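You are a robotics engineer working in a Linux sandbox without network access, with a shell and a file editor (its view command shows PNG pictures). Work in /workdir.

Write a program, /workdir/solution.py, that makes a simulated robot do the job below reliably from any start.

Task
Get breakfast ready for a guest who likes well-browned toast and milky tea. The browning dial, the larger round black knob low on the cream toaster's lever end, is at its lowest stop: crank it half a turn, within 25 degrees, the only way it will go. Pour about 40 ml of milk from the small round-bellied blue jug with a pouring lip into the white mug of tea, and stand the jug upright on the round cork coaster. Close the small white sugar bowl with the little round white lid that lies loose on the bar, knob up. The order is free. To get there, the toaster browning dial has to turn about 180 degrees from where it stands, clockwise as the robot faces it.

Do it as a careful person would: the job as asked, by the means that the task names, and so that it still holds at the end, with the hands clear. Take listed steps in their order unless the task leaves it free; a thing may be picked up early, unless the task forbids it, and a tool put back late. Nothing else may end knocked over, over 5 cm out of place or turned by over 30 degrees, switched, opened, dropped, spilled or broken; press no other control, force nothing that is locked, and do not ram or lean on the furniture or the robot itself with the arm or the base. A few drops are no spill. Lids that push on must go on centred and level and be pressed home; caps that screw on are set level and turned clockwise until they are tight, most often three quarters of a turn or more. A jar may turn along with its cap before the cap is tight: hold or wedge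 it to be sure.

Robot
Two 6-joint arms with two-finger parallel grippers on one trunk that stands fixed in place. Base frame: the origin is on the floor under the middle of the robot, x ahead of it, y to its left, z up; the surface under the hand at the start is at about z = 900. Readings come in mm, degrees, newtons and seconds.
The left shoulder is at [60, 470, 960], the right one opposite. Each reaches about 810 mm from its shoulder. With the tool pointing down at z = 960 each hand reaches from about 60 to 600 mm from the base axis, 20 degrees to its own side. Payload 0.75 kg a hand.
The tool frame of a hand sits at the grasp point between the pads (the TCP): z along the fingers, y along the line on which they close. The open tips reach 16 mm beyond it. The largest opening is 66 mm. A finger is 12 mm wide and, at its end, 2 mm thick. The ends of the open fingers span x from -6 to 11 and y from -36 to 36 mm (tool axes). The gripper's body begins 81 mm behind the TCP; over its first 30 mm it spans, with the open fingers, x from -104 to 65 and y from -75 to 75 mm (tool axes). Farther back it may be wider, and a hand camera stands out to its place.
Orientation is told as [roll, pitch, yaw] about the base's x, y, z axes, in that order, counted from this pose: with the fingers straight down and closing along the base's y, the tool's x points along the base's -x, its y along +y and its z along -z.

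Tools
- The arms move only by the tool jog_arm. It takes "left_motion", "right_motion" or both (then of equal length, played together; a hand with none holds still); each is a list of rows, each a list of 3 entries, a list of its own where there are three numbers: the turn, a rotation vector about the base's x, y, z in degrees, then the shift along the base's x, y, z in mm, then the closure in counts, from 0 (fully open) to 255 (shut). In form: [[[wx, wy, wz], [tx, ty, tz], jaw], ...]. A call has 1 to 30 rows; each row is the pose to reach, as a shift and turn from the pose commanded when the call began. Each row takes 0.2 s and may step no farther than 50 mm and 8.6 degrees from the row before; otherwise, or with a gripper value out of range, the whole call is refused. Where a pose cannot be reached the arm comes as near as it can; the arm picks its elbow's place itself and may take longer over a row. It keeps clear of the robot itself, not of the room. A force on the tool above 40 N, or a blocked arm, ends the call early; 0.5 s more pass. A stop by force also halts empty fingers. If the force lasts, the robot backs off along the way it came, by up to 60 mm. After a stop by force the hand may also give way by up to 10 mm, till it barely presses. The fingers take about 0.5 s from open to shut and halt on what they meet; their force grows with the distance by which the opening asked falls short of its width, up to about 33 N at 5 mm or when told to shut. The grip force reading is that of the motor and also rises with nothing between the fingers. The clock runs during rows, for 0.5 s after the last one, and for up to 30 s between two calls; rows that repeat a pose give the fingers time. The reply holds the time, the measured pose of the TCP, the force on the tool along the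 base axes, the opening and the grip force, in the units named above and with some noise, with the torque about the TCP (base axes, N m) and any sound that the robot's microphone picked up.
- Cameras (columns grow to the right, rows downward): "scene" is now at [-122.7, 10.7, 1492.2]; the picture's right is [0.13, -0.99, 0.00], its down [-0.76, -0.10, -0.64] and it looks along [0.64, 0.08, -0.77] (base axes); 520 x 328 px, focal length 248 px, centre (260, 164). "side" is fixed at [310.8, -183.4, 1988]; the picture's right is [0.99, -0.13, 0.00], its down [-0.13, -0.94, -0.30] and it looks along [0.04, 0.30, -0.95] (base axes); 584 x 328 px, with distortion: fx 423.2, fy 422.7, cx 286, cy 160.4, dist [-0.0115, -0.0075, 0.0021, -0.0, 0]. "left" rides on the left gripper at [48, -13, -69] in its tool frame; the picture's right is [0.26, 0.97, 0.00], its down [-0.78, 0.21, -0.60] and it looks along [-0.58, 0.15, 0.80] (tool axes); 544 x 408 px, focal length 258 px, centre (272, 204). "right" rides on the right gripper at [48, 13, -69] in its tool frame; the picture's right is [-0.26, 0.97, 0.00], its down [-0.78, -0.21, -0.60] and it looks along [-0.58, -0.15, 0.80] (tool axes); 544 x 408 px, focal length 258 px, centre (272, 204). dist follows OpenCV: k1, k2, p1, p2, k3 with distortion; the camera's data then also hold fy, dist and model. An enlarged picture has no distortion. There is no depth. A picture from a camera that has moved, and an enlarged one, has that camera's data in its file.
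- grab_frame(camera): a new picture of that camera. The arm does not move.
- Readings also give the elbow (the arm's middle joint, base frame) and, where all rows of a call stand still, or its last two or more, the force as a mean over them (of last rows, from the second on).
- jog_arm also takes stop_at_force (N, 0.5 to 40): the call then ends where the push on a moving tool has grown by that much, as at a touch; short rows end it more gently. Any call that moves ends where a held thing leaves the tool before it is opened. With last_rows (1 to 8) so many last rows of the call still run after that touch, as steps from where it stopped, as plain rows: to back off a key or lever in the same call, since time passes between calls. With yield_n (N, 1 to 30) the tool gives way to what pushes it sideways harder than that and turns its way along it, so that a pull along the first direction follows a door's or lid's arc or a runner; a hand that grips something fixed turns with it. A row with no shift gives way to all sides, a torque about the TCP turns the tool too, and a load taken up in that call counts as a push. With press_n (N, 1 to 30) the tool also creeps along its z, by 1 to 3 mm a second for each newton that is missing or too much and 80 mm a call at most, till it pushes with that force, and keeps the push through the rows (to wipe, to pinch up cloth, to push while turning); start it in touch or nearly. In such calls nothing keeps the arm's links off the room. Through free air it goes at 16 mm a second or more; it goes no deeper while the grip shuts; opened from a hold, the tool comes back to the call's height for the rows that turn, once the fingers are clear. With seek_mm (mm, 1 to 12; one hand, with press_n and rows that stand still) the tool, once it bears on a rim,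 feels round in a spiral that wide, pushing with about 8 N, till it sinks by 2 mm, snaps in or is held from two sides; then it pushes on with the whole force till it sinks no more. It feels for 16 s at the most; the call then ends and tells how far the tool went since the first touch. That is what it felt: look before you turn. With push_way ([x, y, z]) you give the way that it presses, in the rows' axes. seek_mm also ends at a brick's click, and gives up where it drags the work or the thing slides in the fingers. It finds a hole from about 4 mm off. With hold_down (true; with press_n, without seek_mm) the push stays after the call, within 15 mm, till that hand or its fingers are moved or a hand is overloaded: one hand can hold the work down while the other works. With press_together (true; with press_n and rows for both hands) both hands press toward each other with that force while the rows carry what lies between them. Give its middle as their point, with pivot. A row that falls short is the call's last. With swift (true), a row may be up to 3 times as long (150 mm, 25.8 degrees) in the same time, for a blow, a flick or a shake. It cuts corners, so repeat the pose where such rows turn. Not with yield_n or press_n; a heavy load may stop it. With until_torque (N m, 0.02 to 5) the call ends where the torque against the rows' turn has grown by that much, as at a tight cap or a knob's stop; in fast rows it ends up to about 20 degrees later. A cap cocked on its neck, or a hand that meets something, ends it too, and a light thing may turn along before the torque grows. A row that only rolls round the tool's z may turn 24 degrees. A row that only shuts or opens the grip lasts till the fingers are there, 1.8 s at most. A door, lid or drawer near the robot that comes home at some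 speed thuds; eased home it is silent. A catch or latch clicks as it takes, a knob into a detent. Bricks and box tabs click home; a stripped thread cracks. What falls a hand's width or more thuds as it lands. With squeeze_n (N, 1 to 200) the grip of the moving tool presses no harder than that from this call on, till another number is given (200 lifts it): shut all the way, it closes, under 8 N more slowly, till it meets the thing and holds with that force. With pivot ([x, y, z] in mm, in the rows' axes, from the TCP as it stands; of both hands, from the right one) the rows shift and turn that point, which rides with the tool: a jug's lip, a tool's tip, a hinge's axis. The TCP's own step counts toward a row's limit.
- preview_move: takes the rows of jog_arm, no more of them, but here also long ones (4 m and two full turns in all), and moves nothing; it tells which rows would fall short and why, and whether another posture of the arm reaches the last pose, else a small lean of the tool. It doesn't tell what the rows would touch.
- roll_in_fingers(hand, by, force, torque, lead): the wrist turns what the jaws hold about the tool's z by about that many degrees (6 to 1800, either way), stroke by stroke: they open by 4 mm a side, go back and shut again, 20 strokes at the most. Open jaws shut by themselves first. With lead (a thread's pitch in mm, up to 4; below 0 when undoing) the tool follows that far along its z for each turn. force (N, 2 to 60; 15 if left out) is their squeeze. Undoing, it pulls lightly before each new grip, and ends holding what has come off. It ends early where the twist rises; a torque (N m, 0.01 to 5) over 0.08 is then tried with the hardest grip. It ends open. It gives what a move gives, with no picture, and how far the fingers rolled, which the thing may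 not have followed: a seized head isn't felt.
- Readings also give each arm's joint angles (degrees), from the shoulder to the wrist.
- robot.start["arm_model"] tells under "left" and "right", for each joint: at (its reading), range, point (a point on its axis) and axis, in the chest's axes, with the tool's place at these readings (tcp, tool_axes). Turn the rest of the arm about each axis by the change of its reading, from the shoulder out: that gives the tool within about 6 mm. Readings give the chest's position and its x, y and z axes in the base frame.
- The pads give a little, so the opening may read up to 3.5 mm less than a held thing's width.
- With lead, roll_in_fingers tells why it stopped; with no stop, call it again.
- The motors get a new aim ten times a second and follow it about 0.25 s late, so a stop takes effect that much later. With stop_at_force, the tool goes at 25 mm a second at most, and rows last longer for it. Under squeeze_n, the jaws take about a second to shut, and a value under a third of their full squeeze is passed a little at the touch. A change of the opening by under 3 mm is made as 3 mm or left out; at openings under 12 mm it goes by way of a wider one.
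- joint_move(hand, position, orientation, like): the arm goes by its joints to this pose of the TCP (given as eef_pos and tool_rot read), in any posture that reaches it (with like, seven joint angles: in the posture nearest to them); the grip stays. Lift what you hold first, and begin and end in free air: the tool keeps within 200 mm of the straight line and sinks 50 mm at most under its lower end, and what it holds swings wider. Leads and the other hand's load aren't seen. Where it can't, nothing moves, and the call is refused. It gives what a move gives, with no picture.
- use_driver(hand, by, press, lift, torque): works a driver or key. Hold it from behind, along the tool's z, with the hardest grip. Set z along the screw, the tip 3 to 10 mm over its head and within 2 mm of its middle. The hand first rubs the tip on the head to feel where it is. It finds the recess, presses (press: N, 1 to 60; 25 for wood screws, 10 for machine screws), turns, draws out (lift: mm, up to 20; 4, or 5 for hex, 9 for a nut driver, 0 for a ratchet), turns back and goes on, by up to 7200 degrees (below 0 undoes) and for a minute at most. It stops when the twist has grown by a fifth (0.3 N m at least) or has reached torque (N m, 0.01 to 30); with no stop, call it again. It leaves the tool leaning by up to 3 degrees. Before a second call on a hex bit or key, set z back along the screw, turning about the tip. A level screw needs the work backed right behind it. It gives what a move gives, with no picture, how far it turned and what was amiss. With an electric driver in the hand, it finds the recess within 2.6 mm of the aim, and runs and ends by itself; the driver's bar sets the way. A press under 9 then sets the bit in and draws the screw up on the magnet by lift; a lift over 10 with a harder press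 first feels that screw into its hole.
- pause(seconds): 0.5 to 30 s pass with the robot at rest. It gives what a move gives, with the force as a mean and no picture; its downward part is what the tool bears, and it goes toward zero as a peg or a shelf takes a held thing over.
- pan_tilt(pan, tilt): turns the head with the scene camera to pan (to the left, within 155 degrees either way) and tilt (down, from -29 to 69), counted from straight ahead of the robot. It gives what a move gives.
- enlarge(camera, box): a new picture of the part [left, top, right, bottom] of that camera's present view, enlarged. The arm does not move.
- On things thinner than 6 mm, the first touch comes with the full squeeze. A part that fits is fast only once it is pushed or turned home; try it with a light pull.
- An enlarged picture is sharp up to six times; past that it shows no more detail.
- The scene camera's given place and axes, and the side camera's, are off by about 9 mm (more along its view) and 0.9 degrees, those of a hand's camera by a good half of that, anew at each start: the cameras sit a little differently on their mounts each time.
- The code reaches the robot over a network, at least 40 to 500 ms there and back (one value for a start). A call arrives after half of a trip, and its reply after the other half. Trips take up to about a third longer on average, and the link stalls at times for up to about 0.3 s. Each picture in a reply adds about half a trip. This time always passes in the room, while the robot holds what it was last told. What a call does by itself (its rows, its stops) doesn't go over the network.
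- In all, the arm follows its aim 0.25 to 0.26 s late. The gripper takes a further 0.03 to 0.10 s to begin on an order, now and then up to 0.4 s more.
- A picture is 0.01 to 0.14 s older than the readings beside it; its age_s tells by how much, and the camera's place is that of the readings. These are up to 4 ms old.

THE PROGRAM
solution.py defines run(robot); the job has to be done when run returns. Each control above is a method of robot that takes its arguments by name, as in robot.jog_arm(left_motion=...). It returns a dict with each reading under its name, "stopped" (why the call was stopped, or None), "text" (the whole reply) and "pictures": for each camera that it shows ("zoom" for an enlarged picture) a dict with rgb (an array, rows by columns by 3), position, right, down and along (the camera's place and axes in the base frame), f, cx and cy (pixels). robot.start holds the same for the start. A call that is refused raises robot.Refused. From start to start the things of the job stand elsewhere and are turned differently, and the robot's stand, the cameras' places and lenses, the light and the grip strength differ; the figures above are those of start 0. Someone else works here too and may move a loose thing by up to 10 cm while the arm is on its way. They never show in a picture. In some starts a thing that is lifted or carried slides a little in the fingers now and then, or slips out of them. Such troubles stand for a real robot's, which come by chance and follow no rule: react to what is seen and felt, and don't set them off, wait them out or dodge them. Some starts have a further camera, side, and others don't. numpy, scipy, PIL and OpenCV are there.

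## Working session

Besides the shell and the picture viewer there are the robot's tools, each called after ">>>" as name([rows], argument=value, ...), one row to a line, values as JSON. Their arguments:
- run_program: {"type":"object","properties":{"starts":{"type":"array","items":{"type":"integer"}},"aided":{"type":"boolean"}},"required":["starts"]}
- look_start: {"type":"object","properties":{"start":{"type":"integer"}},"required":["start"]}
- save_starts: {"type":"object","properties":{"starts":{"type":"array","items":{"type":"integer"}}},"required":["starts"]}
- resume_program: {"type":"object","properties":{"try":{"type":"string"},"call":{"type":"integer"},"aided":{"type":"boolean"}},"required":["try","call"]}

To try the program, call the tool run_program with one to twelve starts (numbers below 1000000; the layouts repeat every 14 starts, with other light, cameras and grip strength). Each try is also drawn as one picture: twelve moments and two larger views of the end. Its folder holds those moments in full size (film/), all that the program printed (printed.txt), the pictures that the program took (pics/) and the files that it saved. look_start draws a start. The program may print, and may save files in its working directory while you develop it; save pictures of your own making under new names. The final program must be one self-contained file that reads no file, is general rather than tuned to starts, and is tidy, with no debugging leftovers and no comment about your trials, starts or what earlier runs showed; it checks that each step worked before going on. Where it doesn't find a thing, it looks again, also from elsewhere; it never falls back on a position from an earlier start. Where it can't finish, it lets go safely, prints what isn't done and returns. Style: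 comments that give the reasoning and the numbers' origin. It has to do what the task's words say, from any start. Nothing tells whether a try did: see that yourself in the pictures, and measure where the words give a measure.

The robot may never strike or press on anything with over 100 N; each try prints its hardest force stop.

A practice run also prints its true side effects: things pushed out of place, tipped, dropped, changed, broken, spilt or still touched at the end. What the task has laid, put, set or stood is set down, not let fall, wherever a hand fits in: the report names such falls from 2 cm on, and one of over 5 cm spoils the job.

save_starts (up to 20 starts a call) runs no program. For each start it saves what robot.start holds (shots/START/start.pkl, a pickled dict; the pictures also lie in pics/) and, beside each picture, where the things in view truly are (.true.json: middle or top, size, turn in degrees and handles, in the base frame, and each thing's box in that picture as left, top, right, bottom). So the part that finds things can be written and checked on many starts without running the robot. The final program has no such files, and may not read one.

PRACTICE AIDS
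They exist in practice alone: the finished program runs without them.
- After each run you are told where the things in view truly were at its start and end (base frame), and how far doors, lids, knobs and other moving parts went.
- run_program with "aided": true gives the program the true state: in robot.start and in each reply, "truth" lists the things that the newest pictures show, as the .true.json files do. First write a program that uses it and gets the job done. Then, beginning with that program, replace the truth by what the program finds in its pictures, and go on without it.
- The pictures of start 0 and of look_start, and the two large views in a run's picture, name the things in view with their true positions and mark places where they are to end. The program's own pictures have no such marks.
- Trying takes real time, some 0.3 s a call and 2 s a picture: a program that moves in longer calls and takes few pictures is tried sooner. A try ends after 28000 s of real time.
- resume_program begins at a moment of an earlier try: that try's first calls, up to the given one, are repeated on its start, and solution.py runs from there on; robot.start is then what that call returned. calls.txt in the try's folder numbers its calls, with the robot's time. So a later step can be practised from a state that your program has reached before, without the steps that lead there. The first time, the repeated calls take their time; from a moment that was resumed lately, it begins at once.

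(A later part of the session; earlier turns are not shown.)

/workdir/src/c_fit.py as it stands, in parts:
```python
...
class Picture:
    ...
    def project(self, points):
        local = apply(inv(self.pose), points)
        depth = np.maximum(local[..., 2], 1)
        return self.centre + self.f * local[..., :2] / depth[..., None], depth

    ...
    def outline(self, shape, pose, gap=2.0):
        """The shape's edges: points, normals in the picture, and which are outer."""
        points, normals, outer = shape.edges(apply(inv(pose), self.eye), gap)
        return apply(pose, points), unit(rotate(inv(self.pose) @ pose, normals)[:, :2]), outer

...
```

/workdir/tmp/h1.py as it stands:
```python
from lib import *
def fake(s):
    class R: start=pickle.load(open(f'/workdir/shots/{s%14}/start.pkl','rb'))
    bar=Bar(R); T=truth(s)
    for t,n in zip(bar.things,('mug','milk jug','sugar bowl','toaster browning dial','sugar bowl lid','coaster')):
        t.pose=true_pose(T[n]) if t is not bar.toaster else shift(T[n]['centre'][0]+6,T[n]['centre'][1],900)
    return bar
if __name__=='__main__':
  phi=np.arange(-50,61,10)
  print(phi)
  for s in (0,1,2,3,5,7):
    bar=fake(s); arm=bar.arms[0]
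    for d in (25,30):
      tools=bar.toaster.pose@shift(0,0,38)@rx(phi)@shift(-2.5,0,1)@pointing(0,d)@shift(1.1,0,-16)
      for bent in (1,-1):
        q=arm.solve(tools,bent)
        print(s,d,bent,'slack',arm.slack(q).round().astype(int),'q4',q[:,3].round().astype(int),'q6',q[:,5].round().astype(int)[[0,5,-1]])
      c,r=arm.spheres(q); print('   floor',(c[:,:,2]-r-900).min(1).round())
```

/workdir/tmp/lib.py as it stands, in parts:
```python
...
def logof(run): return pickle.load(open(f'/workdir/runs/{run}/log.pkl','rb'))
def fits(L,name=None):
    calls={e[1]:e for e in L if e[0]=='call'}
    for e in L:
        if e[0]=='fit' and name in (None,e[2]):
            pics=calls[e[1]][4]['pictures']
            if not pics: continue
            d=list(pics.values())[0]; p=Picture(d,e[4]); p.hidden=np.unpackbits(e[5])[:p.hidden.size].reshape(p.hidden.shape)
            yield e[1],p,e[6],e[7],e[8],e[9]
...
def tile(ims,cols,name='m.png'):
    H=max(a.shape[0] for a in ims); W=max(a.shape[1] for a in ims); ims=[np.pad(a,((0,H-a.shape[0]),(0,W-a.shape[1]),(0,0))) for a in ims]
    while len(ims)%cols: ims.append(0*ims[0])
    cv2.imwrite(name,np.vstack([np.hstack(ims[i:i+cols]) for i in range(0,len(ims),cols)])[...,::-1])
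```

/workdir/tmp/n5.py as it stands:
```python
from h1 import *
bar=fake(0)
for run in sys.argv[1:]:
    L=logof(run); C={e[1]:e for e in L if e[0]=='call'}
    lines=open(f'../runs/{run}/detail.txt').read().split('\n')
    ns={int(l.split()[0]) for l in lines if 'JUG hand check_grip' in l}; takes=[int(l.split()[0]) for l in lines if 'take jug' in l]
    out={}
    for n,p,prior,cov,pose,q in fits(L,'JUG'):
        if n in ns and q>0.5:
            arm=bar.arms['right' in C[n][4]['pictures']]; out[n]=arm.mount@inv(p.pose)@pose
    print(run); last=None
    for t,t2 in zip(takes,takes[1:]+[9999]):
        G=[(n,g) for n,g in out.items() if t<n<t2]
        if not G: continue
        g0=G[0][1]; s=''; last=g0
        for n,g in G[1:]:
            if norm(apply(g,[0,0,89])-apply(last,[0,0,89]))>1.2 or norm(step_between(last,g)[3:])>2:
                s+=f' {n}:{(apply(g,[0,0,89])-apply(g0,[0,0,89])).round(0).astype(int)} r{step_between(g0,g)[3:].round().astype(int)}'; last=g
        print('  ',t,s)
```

>>> run_program(starts=[22,21,26,15,5,29,31,39,44,48])

```text
start 22: the program ran to its end; ended at 447 s after 334 calls; force stops 0; side effects: spilled 43 ml or g; something was spilt; picture: runs/018_start22/film.png
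truly, at the start (base frame, mm): sugar bowl lid middle [397.0, -357.0, 918.0], turned 122.0 degrees; sugar bowl middle [455.0, -224.0, 932.0], turned -132.0 degrees; toaster browning dial middle [532.0, 250.0, 938.0], turned to 0.0 degrees (shut 0.0, open 250.0); milk jug middle [365.0, -60.0, 950.0], turned -107.0 degrees; mug middle [557.0, -43.0, 947.0], turned 161.0 degrees; coaster middle [344.0, 121.0, 903.0], turned 122.0 degrees; slice of bread middle [389.0, -530.0, 913.0]; side plate middle [390.0, -530.0, 910.0], turned -90.0 degrees; tealight middle [560.0, -610.0, 908.0], turned -90.0 degrees; toaster lever middle [641.0, 280.0, 1026.0], slid to -0.0 (shut 0.0, open 76.0); teaspoon middle [615.0, -340.0, 907.0], turned -82.0 degrees
truly, at the end (base frame, mm): sugar bowl lid middle [456.0, -223.0, 976.0], turned 133.0 degrees; sugar bowl middle [456.0, -224.0, 932.0], turned -131.0 degrees; toaster browning dial middle [532.0, 248.0, 938.0], turned to 179.1 degrees (shut 0.0, open 250.0); milk jug middle [360.0, 132.0, 956.0], turned 45.0 degrees; mug middle [557.0, -43.0, 947.0], turned 161.0 degrees; coaster middle [344.0, 120.0, 903.0], turned 122.0 degrees; slice of bread middle [389.0, -530.0, 913.0]; side plate middle [390.0, -530.0, 910.0], turned -90.0 degrees; tealight middle [560.0, -610.0, 908.0], turned -90.0 degrees
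truly, parts that move: toaster browning dial turns from 0 (shut) to 250 (open) degrees: 0 at the start, 0 to 179.1 on the way, 179.1 at the end; toaster lever slides from 0 (shut) to 76 (open) mm: -0 at the start, -0 to -0 on the way, -0 at the end; toaster cancel button slides from 0 (shut) to 2 (open) mm: -0 at the start, -0 to -0 on the way, -0 at the end; top bar drawer slides from 0 (shut) to 390 (open) mm: 0 at the start, 0 to 0 on the way, 0 at the end; dial turns from 0 (shut) to 355 (open) degrees: 0 at the start, 0 to 0 on the way, 0 at the end; middle bar drawer slides from 0 (shut) to 390 (open) mm: 0 at the start, 0 to 0 on the way, 0 at the end; kettle switch turns from 0 (shut) to 14 (open) degrees: 0 at the start, 0 to 0 on the way, 0 at the end; kettle lid turns from 0 (shut) to 82 (open) degrees: -0 at the start, -0 to -0 on the way, -0 at the end
84 take jug right [360.5 -31.9] dip 45 aside 47
103 pour [  4.1 290.   27. ]
227 poured 38.8 tilt 85.9
250 take jug left [355.3 -68.2] dip 45 aside 0
292 take lid right [ 387.4 -344.8] dip 60 aside -160
334 Done: dial turned 181 degrees, 38 ml poured, jug and lid in place.
334 robot t 442 real 1029 cpu 42

start 21: the program ran to its end; ended at 817 s after 536 calls; force stops 8, the hardest at 40 N; side effects: none; picture: runs/018_start21/film.png
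truly, at the start (base frame, mm): sugar bowl lid middle [446.0, -266.0, 918.0], turned -91.0 degrees; sugar bowl middle [373.0, -68.0, 932.0], turned 99.0 degrees; toaster browning dial middle [532.0, 350.0, 938.0], turned to 0.0 degrees (shut 0.0, open 250.0); milk jug middle [371.0, 85.0, 950.0], turned 40.0 degrees; mug middle [628.0, 154.0, 947.0], turned 50.0 degrees; coaster middle [438.0, 232.0, 903.0], turned 157.0 degrees; slice of bread middle [389.0, -430.0, 913.0]; side plate middle [390.0, -430.0, 910.0], turned -90.0 degrees; tealight middle [560.0, -510.0, 908.0], turned -90.0 degrees; toaster cancel button middle [535.0, 410.0, 938.0], slid to -0.0 (shut 0.0, open 2.0); toaster lever middle [641.0, 380.0, 1026.0], slid to -0.0 (shut 0.0, open 76.0); kitchen scale tare button middle [464.0, -805.0, 919.0], slid to -0.0 (shut 0.0, open 2.0); kitchen scale middle [550.0, -750.0, 909.0], turned -90.0 degrees
truly, at the end (base frame, mm): sugar bowl lid middle [374.0, -67.0, 976.0], turned -72.0 degrees; sugar bowl middle [373.0, -68.0, 932.0], turned 99.0 degrees; toaster browning dial middle [531.0, 352.0, 938.0], turned to 176.7 degrees (shut 0.0, open 250.0); milk jug middle [424.0, 240.0, 956.0], turned 150.0 degrees; mug middle [628.0, 154.0, 947.0], turned 50.0 degrees; coaster middle [439.0, 231.0, 903.0], turned 158.0 degrees; slice of bread middle [389.0, -430.0, 913.0]; side plate middle [390.0, -430.0, 910.0], turned -90.0 degrees; tealight middle [560.0, -510.0, 908.0], turned -90.0 degrees; toaster lever middle [641.0, 381.0, 1026.0], slid to -0.0 (shut 0.0, open 76.0)
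truly, parts that move: toaster browning dial turns from 0 (shut) to 250 (open) degrees: 0 at the start, 0 to 176.7 on the way, 176.7 at the end; toaster cancel button slides from 0 (shut) to 2 (open) mm: -0 at the start, -0 to -0 on the way, -0 at the end; toaster lever slides from 0 (shut) to 76 (open) mm: -0 at the start, -0 to -0 on the way, -0 at the end; kitchen scale tare button slides from 0 (shut) to 2 (open) mm: -0 at the start, -0 to -0 on the way, -0 at the end; top bar drawer slides from 0 (shut) to 390 (open) mm: 0 at the start, 0 to 0 on the way, 0 at the end; dial turns from 0 (shut) to 355 (open) degrees: 0 at the start, 0 to 0 on the way, 0 at the end; middle bar drawer slides from 0 (shut) to 390 (open) mm: 0 at the start, 0 to 0 on the way, 0 at the end; kettle switch turns from 0 (shut) to 14 (open) degrees: 0 at the start, 0 to 0 on the way, 0 at the end
78 take jug left [341.3  63.1] dip 45 aside 47
94 pour [  3.4 240.   20. ]
97 Trouble with the milk: the jug has slid toward the fingers' ends.
118 take jug left [340.6  63.5] dip 45 aside 47
138 pour [  3.8 240.   20. ]
179 Trouble with the milk: the left arm was stopped: stopped in row 5 (left hand): the force on the tool passed its limit at 40 N.
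208 take jug left [340.   63.2] dip 45 aside 47
228 Trouble with the milk: the jug has slid toward the fingers' ends.
245 take jug left [339.8  62.1] dip 45 aside 47
260 pour [  3.7 240.   20. ]
307 poured 14.4 tilt 70.1
307 pour [ 10.3 200.   33. ]
336 poured 31.6 tilt 73.7
361 take jug left [423.3 220.3] dip 45 aside -47
375 pour [  3.5  80.  -20. ]
407 poured 40.6 tilt 74.0
433 take lid right [ 430.5 -277.9] dip 70 aside -150
449 Trouble with the lid: the right arm was stopped: stopped in row 8 (right hand): the held thing left the tool.
462 take lid right [ 411.7 -194.9] dip 60 aside -153
474 Trouble with the lid: the right arm was stopped: stopped in row 5 (right hand): the held thing left the tool.
487 take lid right [ 411.4 -194.4] dip 60 aside -153
536 Done: dial turned 181 degrees, 41 ml poured, jug and lid in place.
536 robot t 809 real 1045 cpu 66

start 26: the program ran to its end; ended at 415 s after 354 calls; force stops 0; side effects: none; picture: runs/018_start26/film.png
truly, at the start (base frame, mm): sugar bowl lid middle [499.0, -306.0, 918.0], turned 171.0 degrees; sugar bowl middle [356.0, -158.0, 932.0], turned 49.0 degrees; toaster browning dial middle [532.0, 250.0, 938.0], turned to 0.0 degrees (shut 0.0, open 250.0); milk jug middle [479.0, 183.0, 950.0], turned -83.0 degrees; mug middle [555.0, -19.0, 947.0], turned 169.0 degrees; coaster middle [309.0, 135.0, 903.0], turned -46.0 degrees; slice of bread middle [389.0, -530.0, 913.0]; side plate middle [390.0, -530.0, 910.0], turned -90.0 degrees; tealight middle [560.0, -610.0, 908.0], turned -90.0 degrees; teaspoon middle [615.0, -340.0, 907.0], turned -82.0 degrees; toaster cancel button middle [535.0, 310.0, 938.0], slid to -0.0 (shut 0.0, open 2.0); toaster lever middle [641.0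, 280.0, 1026.0], slid to -0.0 (shut 0.0, open 76.0)
truly, at the end (base frame, mm): sugar bowl lid middle [357.0, -158.0, 976.0], turned -160.0 degrees; sugar bowl middle [356.0, -158.0, 932.0], turned 49.0 degrees; toaster browning dial middle [531.0, 251.0, 938.0], turned to 179.2 degrees (shut 0.0, open 250.0); milk jug middle [315.0, 155.0, 956.0], turned 76.0 degrees; mug middle [555.0, -19.0, 947.0], turned 169.0 degrees; coaster middle [309.0, 134.0, 903.0], turned -46.0 degrees; slice of bread middle [389.0, -530.0, 913.0]; side plate middle [390.0, -530.0, 910.0], turned -90.0 degrees; tealight middle [560.0, -610.0, 908.0], turned -90.0 degrees
truly, parts that move: toaster browning dial turns from 0 (shut) to 250 (open) degrees: 0 at the start, 0 to 179.2 on the way, 179.2 at the end; toaster cancel button slides from 0 (shut) to 2 (open) mm: -0 at the start, -0 to -0 on the way, -0 at the end; toaster lever slides from 0 (shut) to 76 (open) mm: -0 at the start, -0 to -0 on the way, -0 at the end; top bar drawer slides from 0 (shut) to 390 (open) mm: 0 at the start, 0 to 0 on the way, 0 at the end; dial turns from 0 (shut) to 355 (open) degrees: 0 at the start, 0 to 0 on the way, 0 at the end; middle bar drawer slides from 0 (shut) to 390 (open) mm: 0 at the start, 0 to 0 on the way, 0 at the end; kettle switch turns from 0 (shut) to 14 (open) degrees: 0 at the start, 0 to 0 on the way, 0 at the end; kettle lid turns from 0 (shut) to 82 (open) degrees: -0 at the start, -0 to -0 on the way, -0 at the end
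15 take jug left [475.3 213.1] dip 45 aside -47
129 take jug right [319.8  42.2] dip 45 aside -47
141 pour [  5.6 140.  -33. ]
237 poured 41.5 tilt 75.9
264 take jug left [319.6   0.8] dip 45 aside -47
306 take lid right [ 498.6 -299.7] dip 70 aside -160
354 Done: dial turned 182 degrees, 42 ml poured, jug and lid in place.
354 robot t 411 real 885 cpu 46

start 15: the program ran to its end; ended at 399 s after 355 calls; force stops 0; side effects: none; picture: runs/018_start15/film.png
truly, at the start (base frame, mm): sugar bowl lid middle [563.0, -334.0, 918.0], turned 166.0 degrees; sugar bowl middle [457.0, -187.0, 932.0], turned -51.0 degrees; toaster browning dial middle [632.0, 250.0, 938.0], turned to 0.0 degrees (shut 0.0, open 250.0); milk jug middle [460.0, 144.0, 950.0], turned -121.0 degrees; mug middle [604.0, -106.0, 947.0], turned -10.0 degrees; coaster middle [464.0, 358.0, 903.0], turned -145.0 degrees; slice of bread middle [489.0, -530.0, 913.0]; side plate middle [490.0, -530.0, 910.0], turned -90.0 degrees
truly, at the end (base frame, mm): sugar bowl lid middle [457.0, -186.0, 976.0], turned -174.0 degrees; sugar bowl middle [457.0, -187.0, 932.0], turned -51.0 degrees; toaster browning dial middle [630.0, 253.0, 938.0], turned to 176.1 degrees (shut 0.0, open 250.0); milk jug middle [484.0, 359.0, 956.0], turned 1.0 degrees; mug middle [604.0, -106.0, 947.0], turned -10.0 degrees; coaster middle [467.0, 359.0, 903.0], turned -145.0 degrees; slice of bread middle [489.0, -530.0, 913.0]; side plate middle [490.0, -530.0, 910.0], turned -90.0 degrees
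truly, parts that move: toaster browning dial turns from 0 (shut) to 250 (open) degrees: 0 at the start, 0 to 176.1 on the way, 176.1 at the end; toaster lever slides from 0 (shut) to 76 (open) mm: -0 at the start, -0 to -0 on the way, -0 at the end; top bar drawer slides from 0 (shut) to 390 (open) mm: 0 at the start, 0 to 0 on the way, 0 at the end; dial turns from 0 (shut) to 355 (open) degrees: 0 at the start, 0 to 0 on the way, 0 at the end; toaster cancel button slides from 0 (shut) to 2 (open) mm: -0 at the start, -0 to -0 on the way, -0 at the end; middle bar drawer slides from 0 (shut) to 390 (open) mm: 0 at the start, 0 to 0 on the way, 0 at the end; kettle switch turns from 0 (shut) to 14 (open) degrees: 0 at the start, 0 to 0 on the way, 0 at the end; kettle lid turns from 0 (shut) to 82 (open) degrees: -0 at the start, -0 to -0 on the way, -0 at the end
116 take jug left [455.9 150.6] dip 45 aside -140
156 take jug right [443.6 -41.5] dip 45 aside -47
172 pour [  2.3 140.  -20. ]
242 poured 37.9 tilt 74.6
267 take jug left [438.5 -40.7] dip 45 aside -140
310 take lid right [ 556.1 -332. ] dip 70 aside -170
355 Done: dial turned 181 degrees, 35 ml poured, jug and lid in place.
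355 robot t 395 real 678 cpu 43

start 5: the program ran to its end; ended at 353 s after 251 calls; force stops 0; side effects: none; picture: runs/018_start5/film.png
truly, at the start (base frame, mm): sugar bowl lid middle [470.0, -245.0, 918.0], turned -132.0 degrees; sugar bowl middle [483.0, -42.0, 932.0], turned -87.0 degrees; toaster browning dial middle [532.0, 350.0, 938.0], turned to 0.0 degrees (shut 0.0, open 250.0); milk jug middle [414.0, 157.0, 950.0], turned -90.0 degrees; mug middle [554.0, 123.0, 947.0], turned 148.0 degrees; coaster middle [297.0, 430.0, 903.0], turned -116.0 degrees; slice of bread middle [389.0, -430.0, 913.0]; side plate middle [390.0, -430.0, 910.0], turned -90.0 degrees; tealight middle [560.0, -510.0, 908.0], turned -90.0 degrees; toaster cancel button middle [535.0, 410.0, 938.0], slid to -0.0 (shut 0.0, open 2.0); toaster lever middle [641.0, 380.0, 1026.0], slid to -0.0 (shut 0.0, open 76.0); kitchen scale middle [550.0, -750.0, 909.0], turned -90.0 degrees
truly, at the end (base frame, mm): sugar bowl lid middle [483.0, -40.0, 976.0], turned -116.0 degrees; sugar bowl middle [483.0, -41.0, 932.0], turned -87.0 degrees; toaster browning dial middle [531.0, 350.0, 938.0], turned to 178.3 degrees (shut 0.0, open 250.0); milk jug middle [304.0, 446.0, 956.0], turned 75.0 degrees; mug middle [554.0, 123.0, 947.0], turned 148.0 degrees; coaster middle [297.0, 430.0, 903.0], turned -116.0 degrees; slice of bread middle [389.0, -430.0, 913.0]; side plate middle [390.0, -430.0, 910.0], turned -90.0 degrees; tealight middle [560.0, -510.0, 908.0], turned -90.0 degrees; toaster lever middle [640.0, 380.0, 1026.0], slid to -0.0 (shut 0.0, open 76.0); kitchen scale tare button middle [464.0, -805.0, 919.0], slid to -0.0 (shut 0.0,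 open 2.0)
truly, parts that move: toaster browning dial turns from 0 (shut) to 250 (open) degrees: 0 at the start, 0 to 178.3 on the way, 178.3 at the end; toaster cancel button slides from 0 (shut) to 2 (open) mm: -0 at the start, -0 to -0 on the way, -0 at the end; toaster lever slides from 0 (shut) to 76 (open) mm: -0 at the start, -0 to -0 on the way, -0 at the end; kitchen scale tare button slides from 0 (shut) to 2 (open) mm: -0 at the start, -0 to -0 on the way, -0 at the end; top bar drawer slides from 0 (shut) to 390 (open) mm: 0 at the start, 0 to 0 on the way, 0 at the end; dial turns from 0 (shut) to 355 (open) degrees: 0 at the start, 0 to 0 on the way, 0 at the end; middle bar drawer slides from 0 (shut) to 390 (open) mm: 0 at the start, 0 to 0 on the way, 0 at the end; kettle switch turns from 0 (shut) to 14 (open) degrees: 0 at the start, 0 to 0 on the way, 0 at the end
69 take jug left [399.5 172.1] dip 45 aside -47
83 pour [  2.2  70.  -20. ]
176 poured 46.9 tilt 76.3
202 take lid right [ 457.2 -241.7] dip 60 aside -150
251 Done: dial turned 180 degrees, 47 ml poured, jug and lid in place.
251 robot t 348 real 730 cpu 31

start 29: the program ran to its end; ended at 685 s after 500 calls; force stops 3, the hardest at 40 N; side effects: none; picture: runs/018_start29/film.png
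truly, at the start (base frame, mm): sugar bowl lid middle [563.0, -334.0, 918.0], turned 166.0 degrees; sugar bowl middle [457.0, -187.0, 932.0], turned -51.0 degrees; toaster browning dial middle [632.0, 250.0, 938.0], turned to 0.0 degrees (shut 0.0, open 250.0); milk jug middle [460.0, 144.0, 950.0], turned -121.0 degrees; mug middle [604.0, -106.0, 947.0], turned -10.0 degrees; coaster middle [464.0, 358.0, 903.0], turned -145.0 degrees; slice of bread middle [489.0, -530.0, 913.0]; side plate middle [490.0, -530.0, 910.0], turned -90.0 degrees
truly, at the end (base frame, mm): sugar bowl lid middle [459.0, -186.0, 976.0], turned -169.0 degrees; sugar bowl middle [458.0, -187.0, 932.0], turned -51.0 degrees; toaster browning dial middle [630.0, 251.0, 938.0], turned to 175.1 degrees (shut 0.0, open 250.0); milk jug middle [464.0, 372.0, 956.0], turned 91.0 degrees; mug middle [603.0, -108.0, 947.0], turned -9.0 degrees; coaster middle [465.0, 356.0, 903.0], turned -145.0 degrees; slice of bread middle [489.0, -530.0, 913.0]; side plate middle [490.0, -530.0, 910.0], turned -90.0 degrees
truly, parts that move: toaster browning dial turns from 0 (shut) to 250 (open) degrees: 0 at the start, 0 to 175.1 on the way, 175.1 at the end; toaster lever slides from 0 (shut) to 76 (open) mm: -0 at the start, -0 to -0 on the way, -0 at the end; top bar drawer slides from 0 (shut) to 390 (open) mm: 0 at the start, 0 to 0 on the way, 0 at the end; dial turns from 0 (shut) to 355 (open) degrees: 0 at the start, 0 to 0 on the way, 0 at the end; toaster cancel button slides from 0 (shut) to 2 (open) mm: -0 at the start, -0 to -0 on the way, -0 at the end; middle bar drawer slides from 0 (shut) to 390 (open) mm: 0 at the start, 0 to 0 on the way, 0 at the end; kettle switch turns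 from 0 (shut) to 14 (open) degrees: 0 at the start, 0 to 0 on the way, 0 at the end; kettle lid turns from 0 (shut) to 82 (open) degrees: -0 at the start, -0 to -0 on the way, -0 at the end
103 take jug left [468.6 140.9] dip 45 aside -25
149 take jug right [482.4 -40.7] dip 45 aside 47
163 pour [  2.2 290.   20. ]
181 poured 0.0 tilt 48.0
181 pour [  2.7 270.   20. ]
232 Trouble with the milk: the jug is not in the fingers as it was.
254 take jug right [411.6 -99.8] dip 45 aside 47
268 pour [  2.2 300.   10. ]
288 Trouble with the milk: the jug is not in the fingers as it was.
308 take jug right [ 387.7 -104.9] dip 45 aside 47
322 pour [  2.2 290.   20. ]
351 poured 0.0 tilt 64.4
351 pour [  2.7 270.   20. ]
386 Trouble with the milk: the right arm was stopped: stopped in row 8 (right hand): the force on the tool passed its limit at 40 N.
405 take jug left [ 384.8 -106.1] dip 45 aside -25
452 take lid right [ 563.6 -352.8] dip 70 aside -170
500 Done: dial turned 180 degrees, 40 ml poured, jug and lid in place.
500 robot t 679 real 1147 cpu 65

start 31: the program ran to its end; ended at 339 s after 294 calls; force stops 0; side effects: none; picture: runs/018_start31/film.png
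truly, at the start (base frame, mm): sugar bowl lid middle [630.0, -250.0, 918.0], turned 73.0 degrees; sugar bowl middle [332.0, -162.0, 932.0], turned -64.0 degrees; toaster browning dial middle [582.0, 200.0, 938.0], turned to 0.0 degrees (shut 0.0, open 250.0); milk jug middle [503.0, 55.0, 950.0], turned 36.0 degrees; mug middle [482.0, -101.0, 947.0], turned 30.0 degrees; coaster middle [350.0, 302.0, 903.0], turned 152.0 degrees; slice of bread middle [439.0, -580.0, 913.0]; side plate middle [440.0, -580.0, 910.0], turned -90.0 degrees; tealight middle [610.0, -660.0, 908.0], turned -90.0 degrees
truly, at the end (base frame, mm): sugar bowl lid middle [332.0, -161.0, 976.0], turned 100.0 degrees; sugar bowl middle [332.0, -162.0, 932.0], turned -65.0 degrees; toaster browning dial middle [582.0, 199.0, 938.0], turned to 176.2 degrees (shut 0.0, open 250.0); milk jug middle [372.0, 302.0, 956.0], turned -1.0 degrees; mug middle [482.0, -101.0, 947.0], turned 30.0 degrees; coaster middle [351.0, 302.0, 903.0], turned 152.0 degrees; slice of bread middle [439.0, -580.0, 913.0]; side plate middle [440.0, -580.0, 910.0], turned -90.0 degrees
truly, parts that move: toaster browning dial turns from 0 (shut) to 250 (open) degrees: 0 at the start, 0 to 176.2 on the way, 176.2 at the end; toaster lever slides from 0 (shut) to 76 (open) mm: -0 at the start, -0 to -0 on the way, -0 at the end; top bar drawer slides from 0 (shut) to 390 (open) mm: 0 at the start, 0 to 0 on the way, 0 at the end; dial turns from 0 (shut) to 355 (open) degrees: 0 at the start, 0 to 0 on the way, 0 at the end; toaster cancel button slides from 0 (shut) to 2 (open) mm: -0 at the start, -0 to -0 on the way, -0 at the end; middle bar drawer slides from 0 (shut) to 390 (open) mm: 0 at the start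, 0 to 0 on the way, 0 at the end; kettle switch turns from 0 (shut) to 14 (open) degrees: 0 at the start, 0 to 0 on the way, 0 at the end; kettle lid turns from 0 (shut) to 82 (open) degrees: -0 at the start, -0 to -0 on the way, -0 at the end
83 take jug left [483.8  40.8] dip 45 aside 140
122 take jug right [362.   -2.4] dip 45 aside -47
139 pour [  0.9 130.    0. ]
181 poured 40.6 tilt 66.2
206 take jug left [358.2  -1.1] dip 45 aside -140
242 take lid right [ 629.  -255.5] dip 60 aside -160
294 Done: dial turned 179 degrees, 37 ml poured, jug and lid in place.
294 robot t 336 real 598 cpu 41

start 39: the program ran to its end; ended at 780 s after 547 calls; force stops 0; side effects: none; picture: runs/018_start39/film.png
truly, at the start (base frame, mm): sugar bowl lid middle [460.0, -377.0, 918.0], turned -180.0 degrees; sugar bowl middle [349.0, -187.0, 932.0], turned -171.0 degrees; toaster browning dial middle [582.0, 200.0, 938.0], turned to 0.0 degrees (shut 0.0, open 250.0); milk jug middle [447.0, 49.0, 950.0], turned -60.0 degrees; mug middle [617.0, -101.0, 947.0], turned -129.0 degrees; coaster middle [437.0, 248.0, 903.0], turned 74.0 degrees; slice of bread middle [439.0, -580.0, 913.0]; side plate middle [440.0, -580.0, 910.0], turned -90.0 degrees; toaster cancel button middle [585.0, 260.0, 938.0], slid to -0.0 (shut 0.0, open 2.0); tealight middle [610.0, -660.0, 908.0], turned -90.0 degrees; teaspoon middle [665.0, -390.0, 907.0], turned -82.0 degrees
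truly, at the end (base frame, mm): sugar bowl lid middle [353.0, -186.0, 981.0], turned -143.0 degrees; sugar bowl middle [349.0, -187.0, 932.0], turned -171.0 degrees; toaster browning dial middle [582.0, 199.0, 938.0], turned to 178.3 degrees (shut 0.0, open 250.0); milk jug middle [463.0, 249.0, 956.0], turned 0.0 degrees; mug middle [617.0, -101.0, 947.0], turned -129.0 degrees; coaster middle [438.0, 248.0, 903.0], turned 74.0 degrees; slice of bread middle [439.0, -580.0, 913.0]; side plate middle [440.0, -580.0, 910.0], turned -90.0 degrees
truly, parts that move: toaster browning dial turns from 0 (shut) to 250 (open) degrees: 0 at the start, 0 to 178.3 on the way, 178.3 at the end; toaster cancel button slides from 0 (shut) to 2 (open) mm: -0 at the start, -0 to -0 on the way, -0 at the end; toaster lever slides from 0 (shut) to 76 (open) mm: -0 at the start, -0 to -0 on the way, -0 at the end; top bar drawer slides from 0 (shut) to 390 (open) mm: 0 at the start, 0 to 0 on the way, 0 at the end; dial turns from 0 (shut) to 355 (open) degrees: 0 at the start, 0 to 0 on the way, 0 at the end; middle bar drawer slides from 0 (shut) to 390 (open) mm: 0 at the start, 0 to 0 on the way, 0 at the end; kettle switch turns from 0 (shut) to 14 (open) degrees: 0 at the start, 0 to 0 on the way, 0 at the end; kettle lid turns from 0 (shut) to 82 (open) degrees: -0 at the start, -0 to -0 on the way, -0 at the end
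88 take jug right [423.1  56.9] dip 45 aside -47
105 pour [  5.1 140.  -33. ]
191 poured 40.6 tilt 77.7
218 take jug left [402.4  -2.6] dip 45 aside -140
257 take lid right [ 436.7 -374. ] dip 60 aside -160
275 Trouble with the lid: the sugar bowl is not where it was.
298 take lid right [ 436.6 -370.8] dip 60 aside -160
316 Trouble with the lid: the sugar bowl is not where it was.
338 take lid right [ 437.6 -369.1] dip 60 aside -160
361 Trouble with the lid: the sugar bowl is not where it was.
381 take lid right [ 439.  -368.2] dip 60 aside -160
402 Trouble with the lid: the sugar bowl is not where it was.
422 take lid right [ 439.8 -367.5] dip 60 aside -160
547 Not done: the lid could not be checked (the lid is not to be seen).
547 robot t 780 real 1099 cpu 63

start 44: the program ran to its end; ended at 490 s after 387 calls; force stops 0; side effects: none; picture: runs/018_start44/film.png
truly, at the start (base frame, mm): sugar bowl lid middle [529.0, -284.0, 918.0], turned 165.0 degrees; sugar bowl middle [339.0, -270.0, 932.0], turned -90.0 degrees; toaster browning dial middle [532.0, 150.0, 938.0], turned to 0.0 degrees (shut 0.0, open 250.0); milk jug middle [361.0, -109.0, 950.0], turned -55.0 degrees; mug middle [579.0, -174.0, 947.0], turned 170.0 degrees; coaster middle [322.0, 200.0, 903.0], turned 148.0 degrees
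truly, at the end (base frame, mm): sugar bowl lid middle [340.0, -269.0, 976.0], turned -174.0 degrees; sugar bowl middle [340.0, -269.0, 932.0], turned -90.0 degrees; toaster browning dial middle [532.0, 150.0, 938.0], turned to 176.3 degrees (shut 0.0, open 250.0); milk jug middle [326.0, 181.0, 956.0], turned -74.0 degrees; mug middle [579.0, -174.0, 947.0], turned 170.0 degrees; coaster middle [322.0, 198.0, 903.0], turned 148.0 degrees; slice of bread middle [389.0, -630.0, 913.0]; side plate middle [390.0, -630.0, 910.0], turned -90.0 degrees
truly, parts that move: toaster browning dial turns from 0 (shut) to 250 (open) degrees: 0 at the start, 0 to 176.3 on the way, 176.3 at the end; toaster lever slides from 0 (shut) to 76 (open) mm: -0 at the start, -0 to -0 on the way, -0 at the end; top bar drawer slides from 0 (shut) to 390 (open) mm: 0 at the start, 0 to 0 on the way, 0 at the end; dial turns from 0 (shut) to 355 (open) degrees: 0 at the start, 0 to 0 on the way, 0 at the end; toaster cancel button slides from 0 (shut) to 2 (open) mm: -0 at the start, -0 to -0 on the way, -0 at the end; middle bar drawer slides from 0 (shut) to 390 (open) mm: 0 at the start, 0 to 0 on the way, 0 at the end; kettle switch turns from 0 (shut) to 14 (open) degrees: 0 at the start, 0 to 0 on the way, 0 at the end; kettle lid turns from 0 (shut) to 82 (open) degrees: -0 at the start, -0 to -0 on the way, -0 at the end
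18 Trouble with the dial: a move of the left arm was refused: it found no way there; nothing moved.
87 take jug right [344.4 -95. ] dip 25 aside -22
107 pour [  2.6 110.  -20. ]
164 poured 37.9 tilt 72.1
190 take jug right [299.8 204.8] dip 25 aside -22
208 pour [  2.5 110.  -20. ]
237 poured 37.0 tilt 72.3
265 take jug right [307.3 203.2] dip 25 aside -22
281 pour [  2.4 110.  -20. ]
316 poured 37.9 tilt 73.3
342 take lid right [ 532.1 -285.3] dip 70 aside -160
386 Done: dial turned 180 degrees, 34 ml poured, jug and lid in place.
386 robot t 485 real 819 cpu 50

start 48: the program ran to its end; ended at 361 s after 247 calls; force stops 0; side effects: none; picture: runs/018_start48/film.png
truly, at the start (base frame, mm): sugar bowl lid middle [450.0, -212.0, 918.0], turned 73.0 degrees; sugar bowl middle [436.0, -55.0, 932.0], turned 61.0 degrees; toaster browning dial middle [582.0, 350.0, 938.0], turned to 0.0 degrees (shut 0.0, open 250.0); milk jug middle [380.0, 186.0, 950.0], turned -125.0 degrees; mug middle [558.0, 75.0, 947.0], turned -178.0 degrees; coaster middle [356.0, 388.0, 903.0], turned -64.0 degrees; slice of bread middle [439.0, -430.0, 913.0]; side plate middle [440.0, -430.0, 910.0], turned -90.0 degrees; tealight middle [610.0, -510.0, 908.0], turned -90.0 degrees; toaster cancel button middle [585.0, 410.0, 938.0], slid to -0.0 (shut 0.0, open 2.0); toaster lever middle [691.0, 380.0, 1026.0], slid to -0.0 (shut 0.0, open 76.0)
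truly, at the end (base frame, mm): sugar bowl lid middle [437.0, -54.0, 976.0], turned 93.0 degrees; sugar bowl middle [437.0, -54.0, 932.0], turned 62.0 degrees; toaster browning dial middle [581.0, 351.0, 938.0], turned to 178.8 degrees (shut 0.0, open 250.0); milk jug middle [354.0, 408.0, 956.0], turned 106.0 degrees; mug middle [558.0, 75.0, 947.0], turned -177.0 degrees; coaster middle [356.0, 387.0, 903.0], turned -64.0 degrees; slice of bread middle [439.0, -430.0, 913.0]; side plate middle [440.0, -430.0, 910.0], turned -90.0 degrees; tealight middle [610.0, -510.0, 908.0], turned -90.0 degrees
truly, parts that move: toaster browning dial turns from 0 (shut) to 250 (open) degrees: 0 at the start, 0 to 178.8 on the way, 178.8 at the end; toaster cancel button slides from 0 (shut) to 2 (open) mm: -0 at the start, -0 to -0 on the way, -0 at the end; toaster lever slides from 0 (shut) to 76 (open) mm: -0 at the start, -0 to -0 on the way, -0 at the end; top bar drawer slides from 0 (shut) to 390 (open) mm: 0 at the start, 0 to 0 on the way, 0 at the end; dial turns from 0 (shut) to 355 (open) degrees: 0 at the start, 0 to 0 on the way, 0 at the end; middle bar drawer slides from 0 (shut) to 390 (open) mm: 0 at the start, 0 to 0 on the way, 0 at the end; kettle switch turns from 0 (shut) to 14 (open) degrees: 0 at the start, 0 to 0 on the way, 0 at the end; kettle lid turns from 0 (shut) to 82 (open) degrees: -0 at the start, -0 to -0 on the way, -0 at the end
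71 take jug left [395.2 188.6] dip 45 aside -47
85 pour [  3.3  70.  -27. ]
178 poured 38.8 tilt 67.6
206 take lid right [ 454.6 -221.6] dip 60 aside -150
247 Done: dial turned 180 degrees, 40 ml poured, jug and lid in place.
247 robot t 354 real 835 cpu 32
```

```bash
cd /workdir/tmp; awk '$1>=100 && $1<=230' ../runs/018_start22/detail.txt | grep -v -e travel -e ' tea ' | cut -c1-120 | sed 's/  */ /g' | head -90; python3 n5.py 018_start22
```

```text
100 set_jaw 255 59.7
101 fit JUG hand check_grip q0.95 s0.41 z0.2 [-0.4 -0. 0.3 -0.1 0.3 -0. ]
103 fit JUG hand check_grip q0.93 s0.41 z0.1 [-0. 0.3 0. 0.1 -0.1 0. ]
103 grip vs plan [-0.9 1.2 1.3 -0.6 -0.7 0.3]
103 >> pour [ 4.1 290. 27. ]
106 fit JUG hand check_grip q0.95 s0.39 z1.5 [ 2.2 0.6 1. 1.5 -2. 1.6]
108 fit JUG head watch_load q0.95 s0.64 z1.0 [ 4.2 0.6 -1. 0.1 0.4 -1.4]
111 fit JUG hand check_grip q0.89 s0.40 z0.4 [-0.4 -0.5 -0.1 -0.6 -0. -0.1]
113 fit JUG head watch_load q0.83 s0.66 z0.3 [ 0.7 0. 0.7 0.1 -0.1 -0.3]
114 fit MUG head confirm q0.79 s0.65 z0.7 [-6.4 0.4 5.8 0. 0.3 0.5]
114 measure False 68.25 ml 0.0 tilt 48.0
118 fit MUG head confirm q0.79 s1.00 z0.8 [-9.1 0.5 8.4 0.2 0.2 0.5]
118 measure True 68.25 ml 0.0 tilt 48.0
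120 fit JUG hand check_grip q0.85 s0.40 z0.1 [-0.2 -0.1 0. -0. -0. 0. ]
121 settle [-0.4 1.1 -1.7] [-0.2 -0.4 0.4]
125 fit JUG hand check_grip q0.91 s0.39 z0.2 [ 0.1 0.3 0.1 0.3 -0.1 0.1]
127 fit JUG head watch_load q0.90 s0.71 z0.5 [ 0.5 0.3 -1.4 -0. 0.3 -0.1]
128 fit MUG head confirm q0.69 s0.59 z0.3 [-2.7 0.2 2.2 -0. 0. 0.4]
128 measure False 68.25 ml 0.0 tilt 53.5
133 fit MUG head confirm q0.79 s1.00 z0.8 [-9.2 0.5 8.5 0.2 0.2 0.5]
133 measure True 68.25 ml 0.0 tilt 53.5
135 fit JUG hand check_grip q0.89 s0.40 z0.2 [-0.1 -0.3 -0.1 -0.2 0. -0.1]
136 settle [0.6 0.6 0.6] [-0. -0.8 0. ]
140 fit JUG hand check_grip q0.87 s0.39 z1.0 [ 2.5 0.3 -1.2 0.1 -2.6 -0.9]
142 fit JUG head watch_load q0.90 s0.73 z0.9 [ 0.6 -0.2 -1. 0.3 -0.4 0.9]
143 fit MUG head confirm q0.65 s0.60 z0.7 [-8.1 0.5 7.4 -0.1 0.1 0.2]
143 measure False 68.25 ml 0.0 tilt 58.5
148 fit MUG head confirm q0.77 s1.00 z0.9 [-9.9 0.6 9. 0.2 0.2 -0.1]
148 measure True 68.25 ml 0.0 tilt 58.5
150 fit JUG hand check_grip q0.75 s0.38 z1.3 [ 1.8 -0.9 -1.3 -0.5 -2.5 -0.8]
151 settle [ 0.2 -0.9 -0.2] [-0.5 -0.3 0.5]
155 fit JUG hand check_grip q0.60 s0.39 z1.2 [ 1.3 -0.8 0.7 0.7 -1.6 -0.7]
157 fit JUG head watch_load q0.78 s0.74 z2.2 [-0.3 0.6 0.4 0.5 -1.9 -1.6]
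158 fit MUG head confirm q0.60 s0.61 z0.7 [-8.5 0.6 7.8 -0.1 -0. 0.2]
158 measure False 68.25 ml 0.0 tilt 64.1
163 fit MUG head confirm q0.73 s1.00 z0.8 [-9.6 0.6 8.8 0.2 0.1 -0.1]
163 measure True 68.25 ml 2.7 tilt 64.1
165 fit JUG hand check_grip q0.60 s0.38 z1.2 [ 2.9 -1.8 -0.3 -0.4 -1.2 -0.2]
166 settle [-0.2 1.3 -1.5] [ 0.1 0.3 -0.2]
170 fit JUG hand check_grip q0.51 s0.39 z1.9 [ 4. -2.4 -0.6 -0.1 -1.8 -1.5]
172 fit JUG head watch_load q0.40 s0.76 z0.6 [-5. 0.2 2.9 0.3 -0.3 0. ]
173 fit MUG head confirm q0.59 s0.60 z0.6 [-7. 0.5 6.8 0. 0. 0.1]
173 measure False 68.25 ml 2.7 tilt 70.0
178 fit MUG head confirm q0.73 s0.98 z0.8 [-8. 0.6 7.8 0.2 -0.2 -0.1]
178 measure True 68.25 ml 13.5 tilt 70.0
180 fit JUG hand check_grip q0.52 s0.38 z0.2 [-0.3 -0.3 -0.1 0. -0.1 0.5]
182 settle [0.4 1. 0.2] [ 0.5 -0.2 0.5]
186 fit JUG hand check_grip q0.53 s0.41 z0.9 [ 0.7 0.1 -0.3 0.9 -0.6 0.5]
188 fit JUG head watch_load q0.50 s0.78 z1.0 [ 1.9 2.2 -2.1 0.8 -0.7 -0. ]
189 fit MUG head confirm q0.62 s0.57 z0.6 [ 4.1 -0.8 -1.1 0.1 -0.1 -0.6]
189 measure False 68.25 ml 13.5 tilt 75.9
194 fit MUG head confirm q0.70 s0.97 z0.8 [-7.7 0.4 7.7 0.1 -0.3 -0.1]
194 measure True 68.25 ml 26.2 tilt 75.9
196 fit JUG hand check_grip q0.62 s0.41 z0.5 [-0.5 -0.5 -0.3 0. -0.1 1.3]
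197 settle [ 0.1 -0.9 0.1] [-0.5 -0.5 0.4]
201 fit JUG hand check_grip q0.58 s0.42 z1.3 [ 1.5 -2.2 -1. -0.4 -0.5 -0.6]
203 fit JUG head watch_load q0.50 s0.74 z1.0 [ 6.8 2. -3.2 0.7 -0.6 -0.1]
204 fit MUG head confirm q0.67 s0.62 z0.8 [ 8.7 -1.5 -6. 0.1 -0.1 -1.1]
204 measure False 68.25 ml 26.2 tilt 80.1
209 fit MUG head confirm q0.72 s0.99 z0.8 [-7.8 0.5 7.7 0.1 -0.3 -0.2]
209 measure True 68.25 ml 29.8 tilt 80.1
211 fit JUG hand check_grip q0.56 s0.41 z0.4 [-0. -0.2 -0.4 0.1 -0.7 0.7]
212 settle [ 0.2 -0.7 -0.6] [-0.5 -0.3 0.2]
216 fit JUG hand check_grip q0.55 s0.42 z0.1 [-0.2 -0.2 0.2 0.2 -0.2 0.2]
218 fit JUG head watch_load q0.46 s0.75 z0.6 [ 4.8 0.1 -1.9 0.3 0. -0.5]
219 fit MUG head confirm q0.68 s0.63 z0.7 [ 2.8 -0.8 -0. 0.3 -0. -0.9]
219 measure False 68.25 ml 29.8 tilt 85.9
224 fit MUG head confirm q0.61 s0.98 z0.8 [ 2. -1. 0.6 0.1 -0.4 -0.9]
224 measure True 68.25 ml 38.8 tilt 85.9
227 fit JUG hand check_grip q0.47 s0.42 z1.7 [-0.3 -0.4 1.8 1.2 -0.9 0.4]
227 fit JUG hand check_grip q0.51 s0.38 z0.9 [-1.3 -1.1 1.8 1.8 -0.5 -3.4]
227 >> poured 38.8 tilt 85.9
018_start22
   84  106:[ 1  0 -2] r[-1 -2 -2] 140:[ 2  0 -3] r[-1 -5 -3] 150:[ 3 -1 -4] r[-1 -7 -5] 155:[ 3 -1 -6] r[-2 -8 -5] 165:[ 1 -2 -7] r[-2 -9 -6] 170:[-1 -2 -9] r[ -3 -11  -7] 186:[-2 -3 -8] r[ -4 -11  -8] 201:[ -4  -4 -10] r[ -4 -11  -9] 227:[ -2  -4 -14] r[ -3 -12  -8]
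   250 
```

```bash
cd /workdir/tmp; cat dbg.py | head -30; cat > n6.py <<'E'
from lib import *
run,name=sys.argv[1:3]; want=list(map(int,sys.argv[3:])); S=globals()[name]; ims=[]
for n,p,prior,cov,pose,q in fits(logof(run),name):
    if n in want:
        im=p.rgb.copy(); im[p.hidden>0]=im[p.hidden>0]*0.75
        pts=p.outline(S,pose,2.5)[0]
        for u,v in p.project(pts)[0]: cv2.circle(im,(int(u),int(v)),1,(255,0,0),-1)
        cv2.putText(im,f'{n} q{q:.2f}',(5,18),0,.6,(255,255,0),2); ims.append(im)
tile(ims,3)
E
python3 n6.py 018_start22 JUG 135 155 170 201 142 172
```

```text
def true_pose(t):
    off={'milk jug':18.5,'mug':19.}.get(t['name'],0)
    return shift(t['centre'][0],t['centre'][1],900)@rz(t['yaw'])@shift(-off,0,0)
def draw(p,items,scale=1):
    im=cv2.resize(p.rgb,None,fx=scale,fy=scale,interpolation=cv2.INTER_CUBIC)
    for shape,pose in items:
        P,N,o=p.outline(shape,pose); uv,_=p.project(P); sh=p.shows(uv)
        for (u,v),oo,s in zip(uv*scale-.5,o,sh):
            if abs(u)<5000 and abs(v)<5000: cv2.circle(im,(int(round(u)),int(round(v))),1 if scale>1 else 0,(255,255,0) if not s else (255,0,0) if oo else (0,255,0),-1)
    return im
def show(name,p,items,scale=1): cv2.imwrite(name,draw(p,items,scale)[...,::-1])
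```

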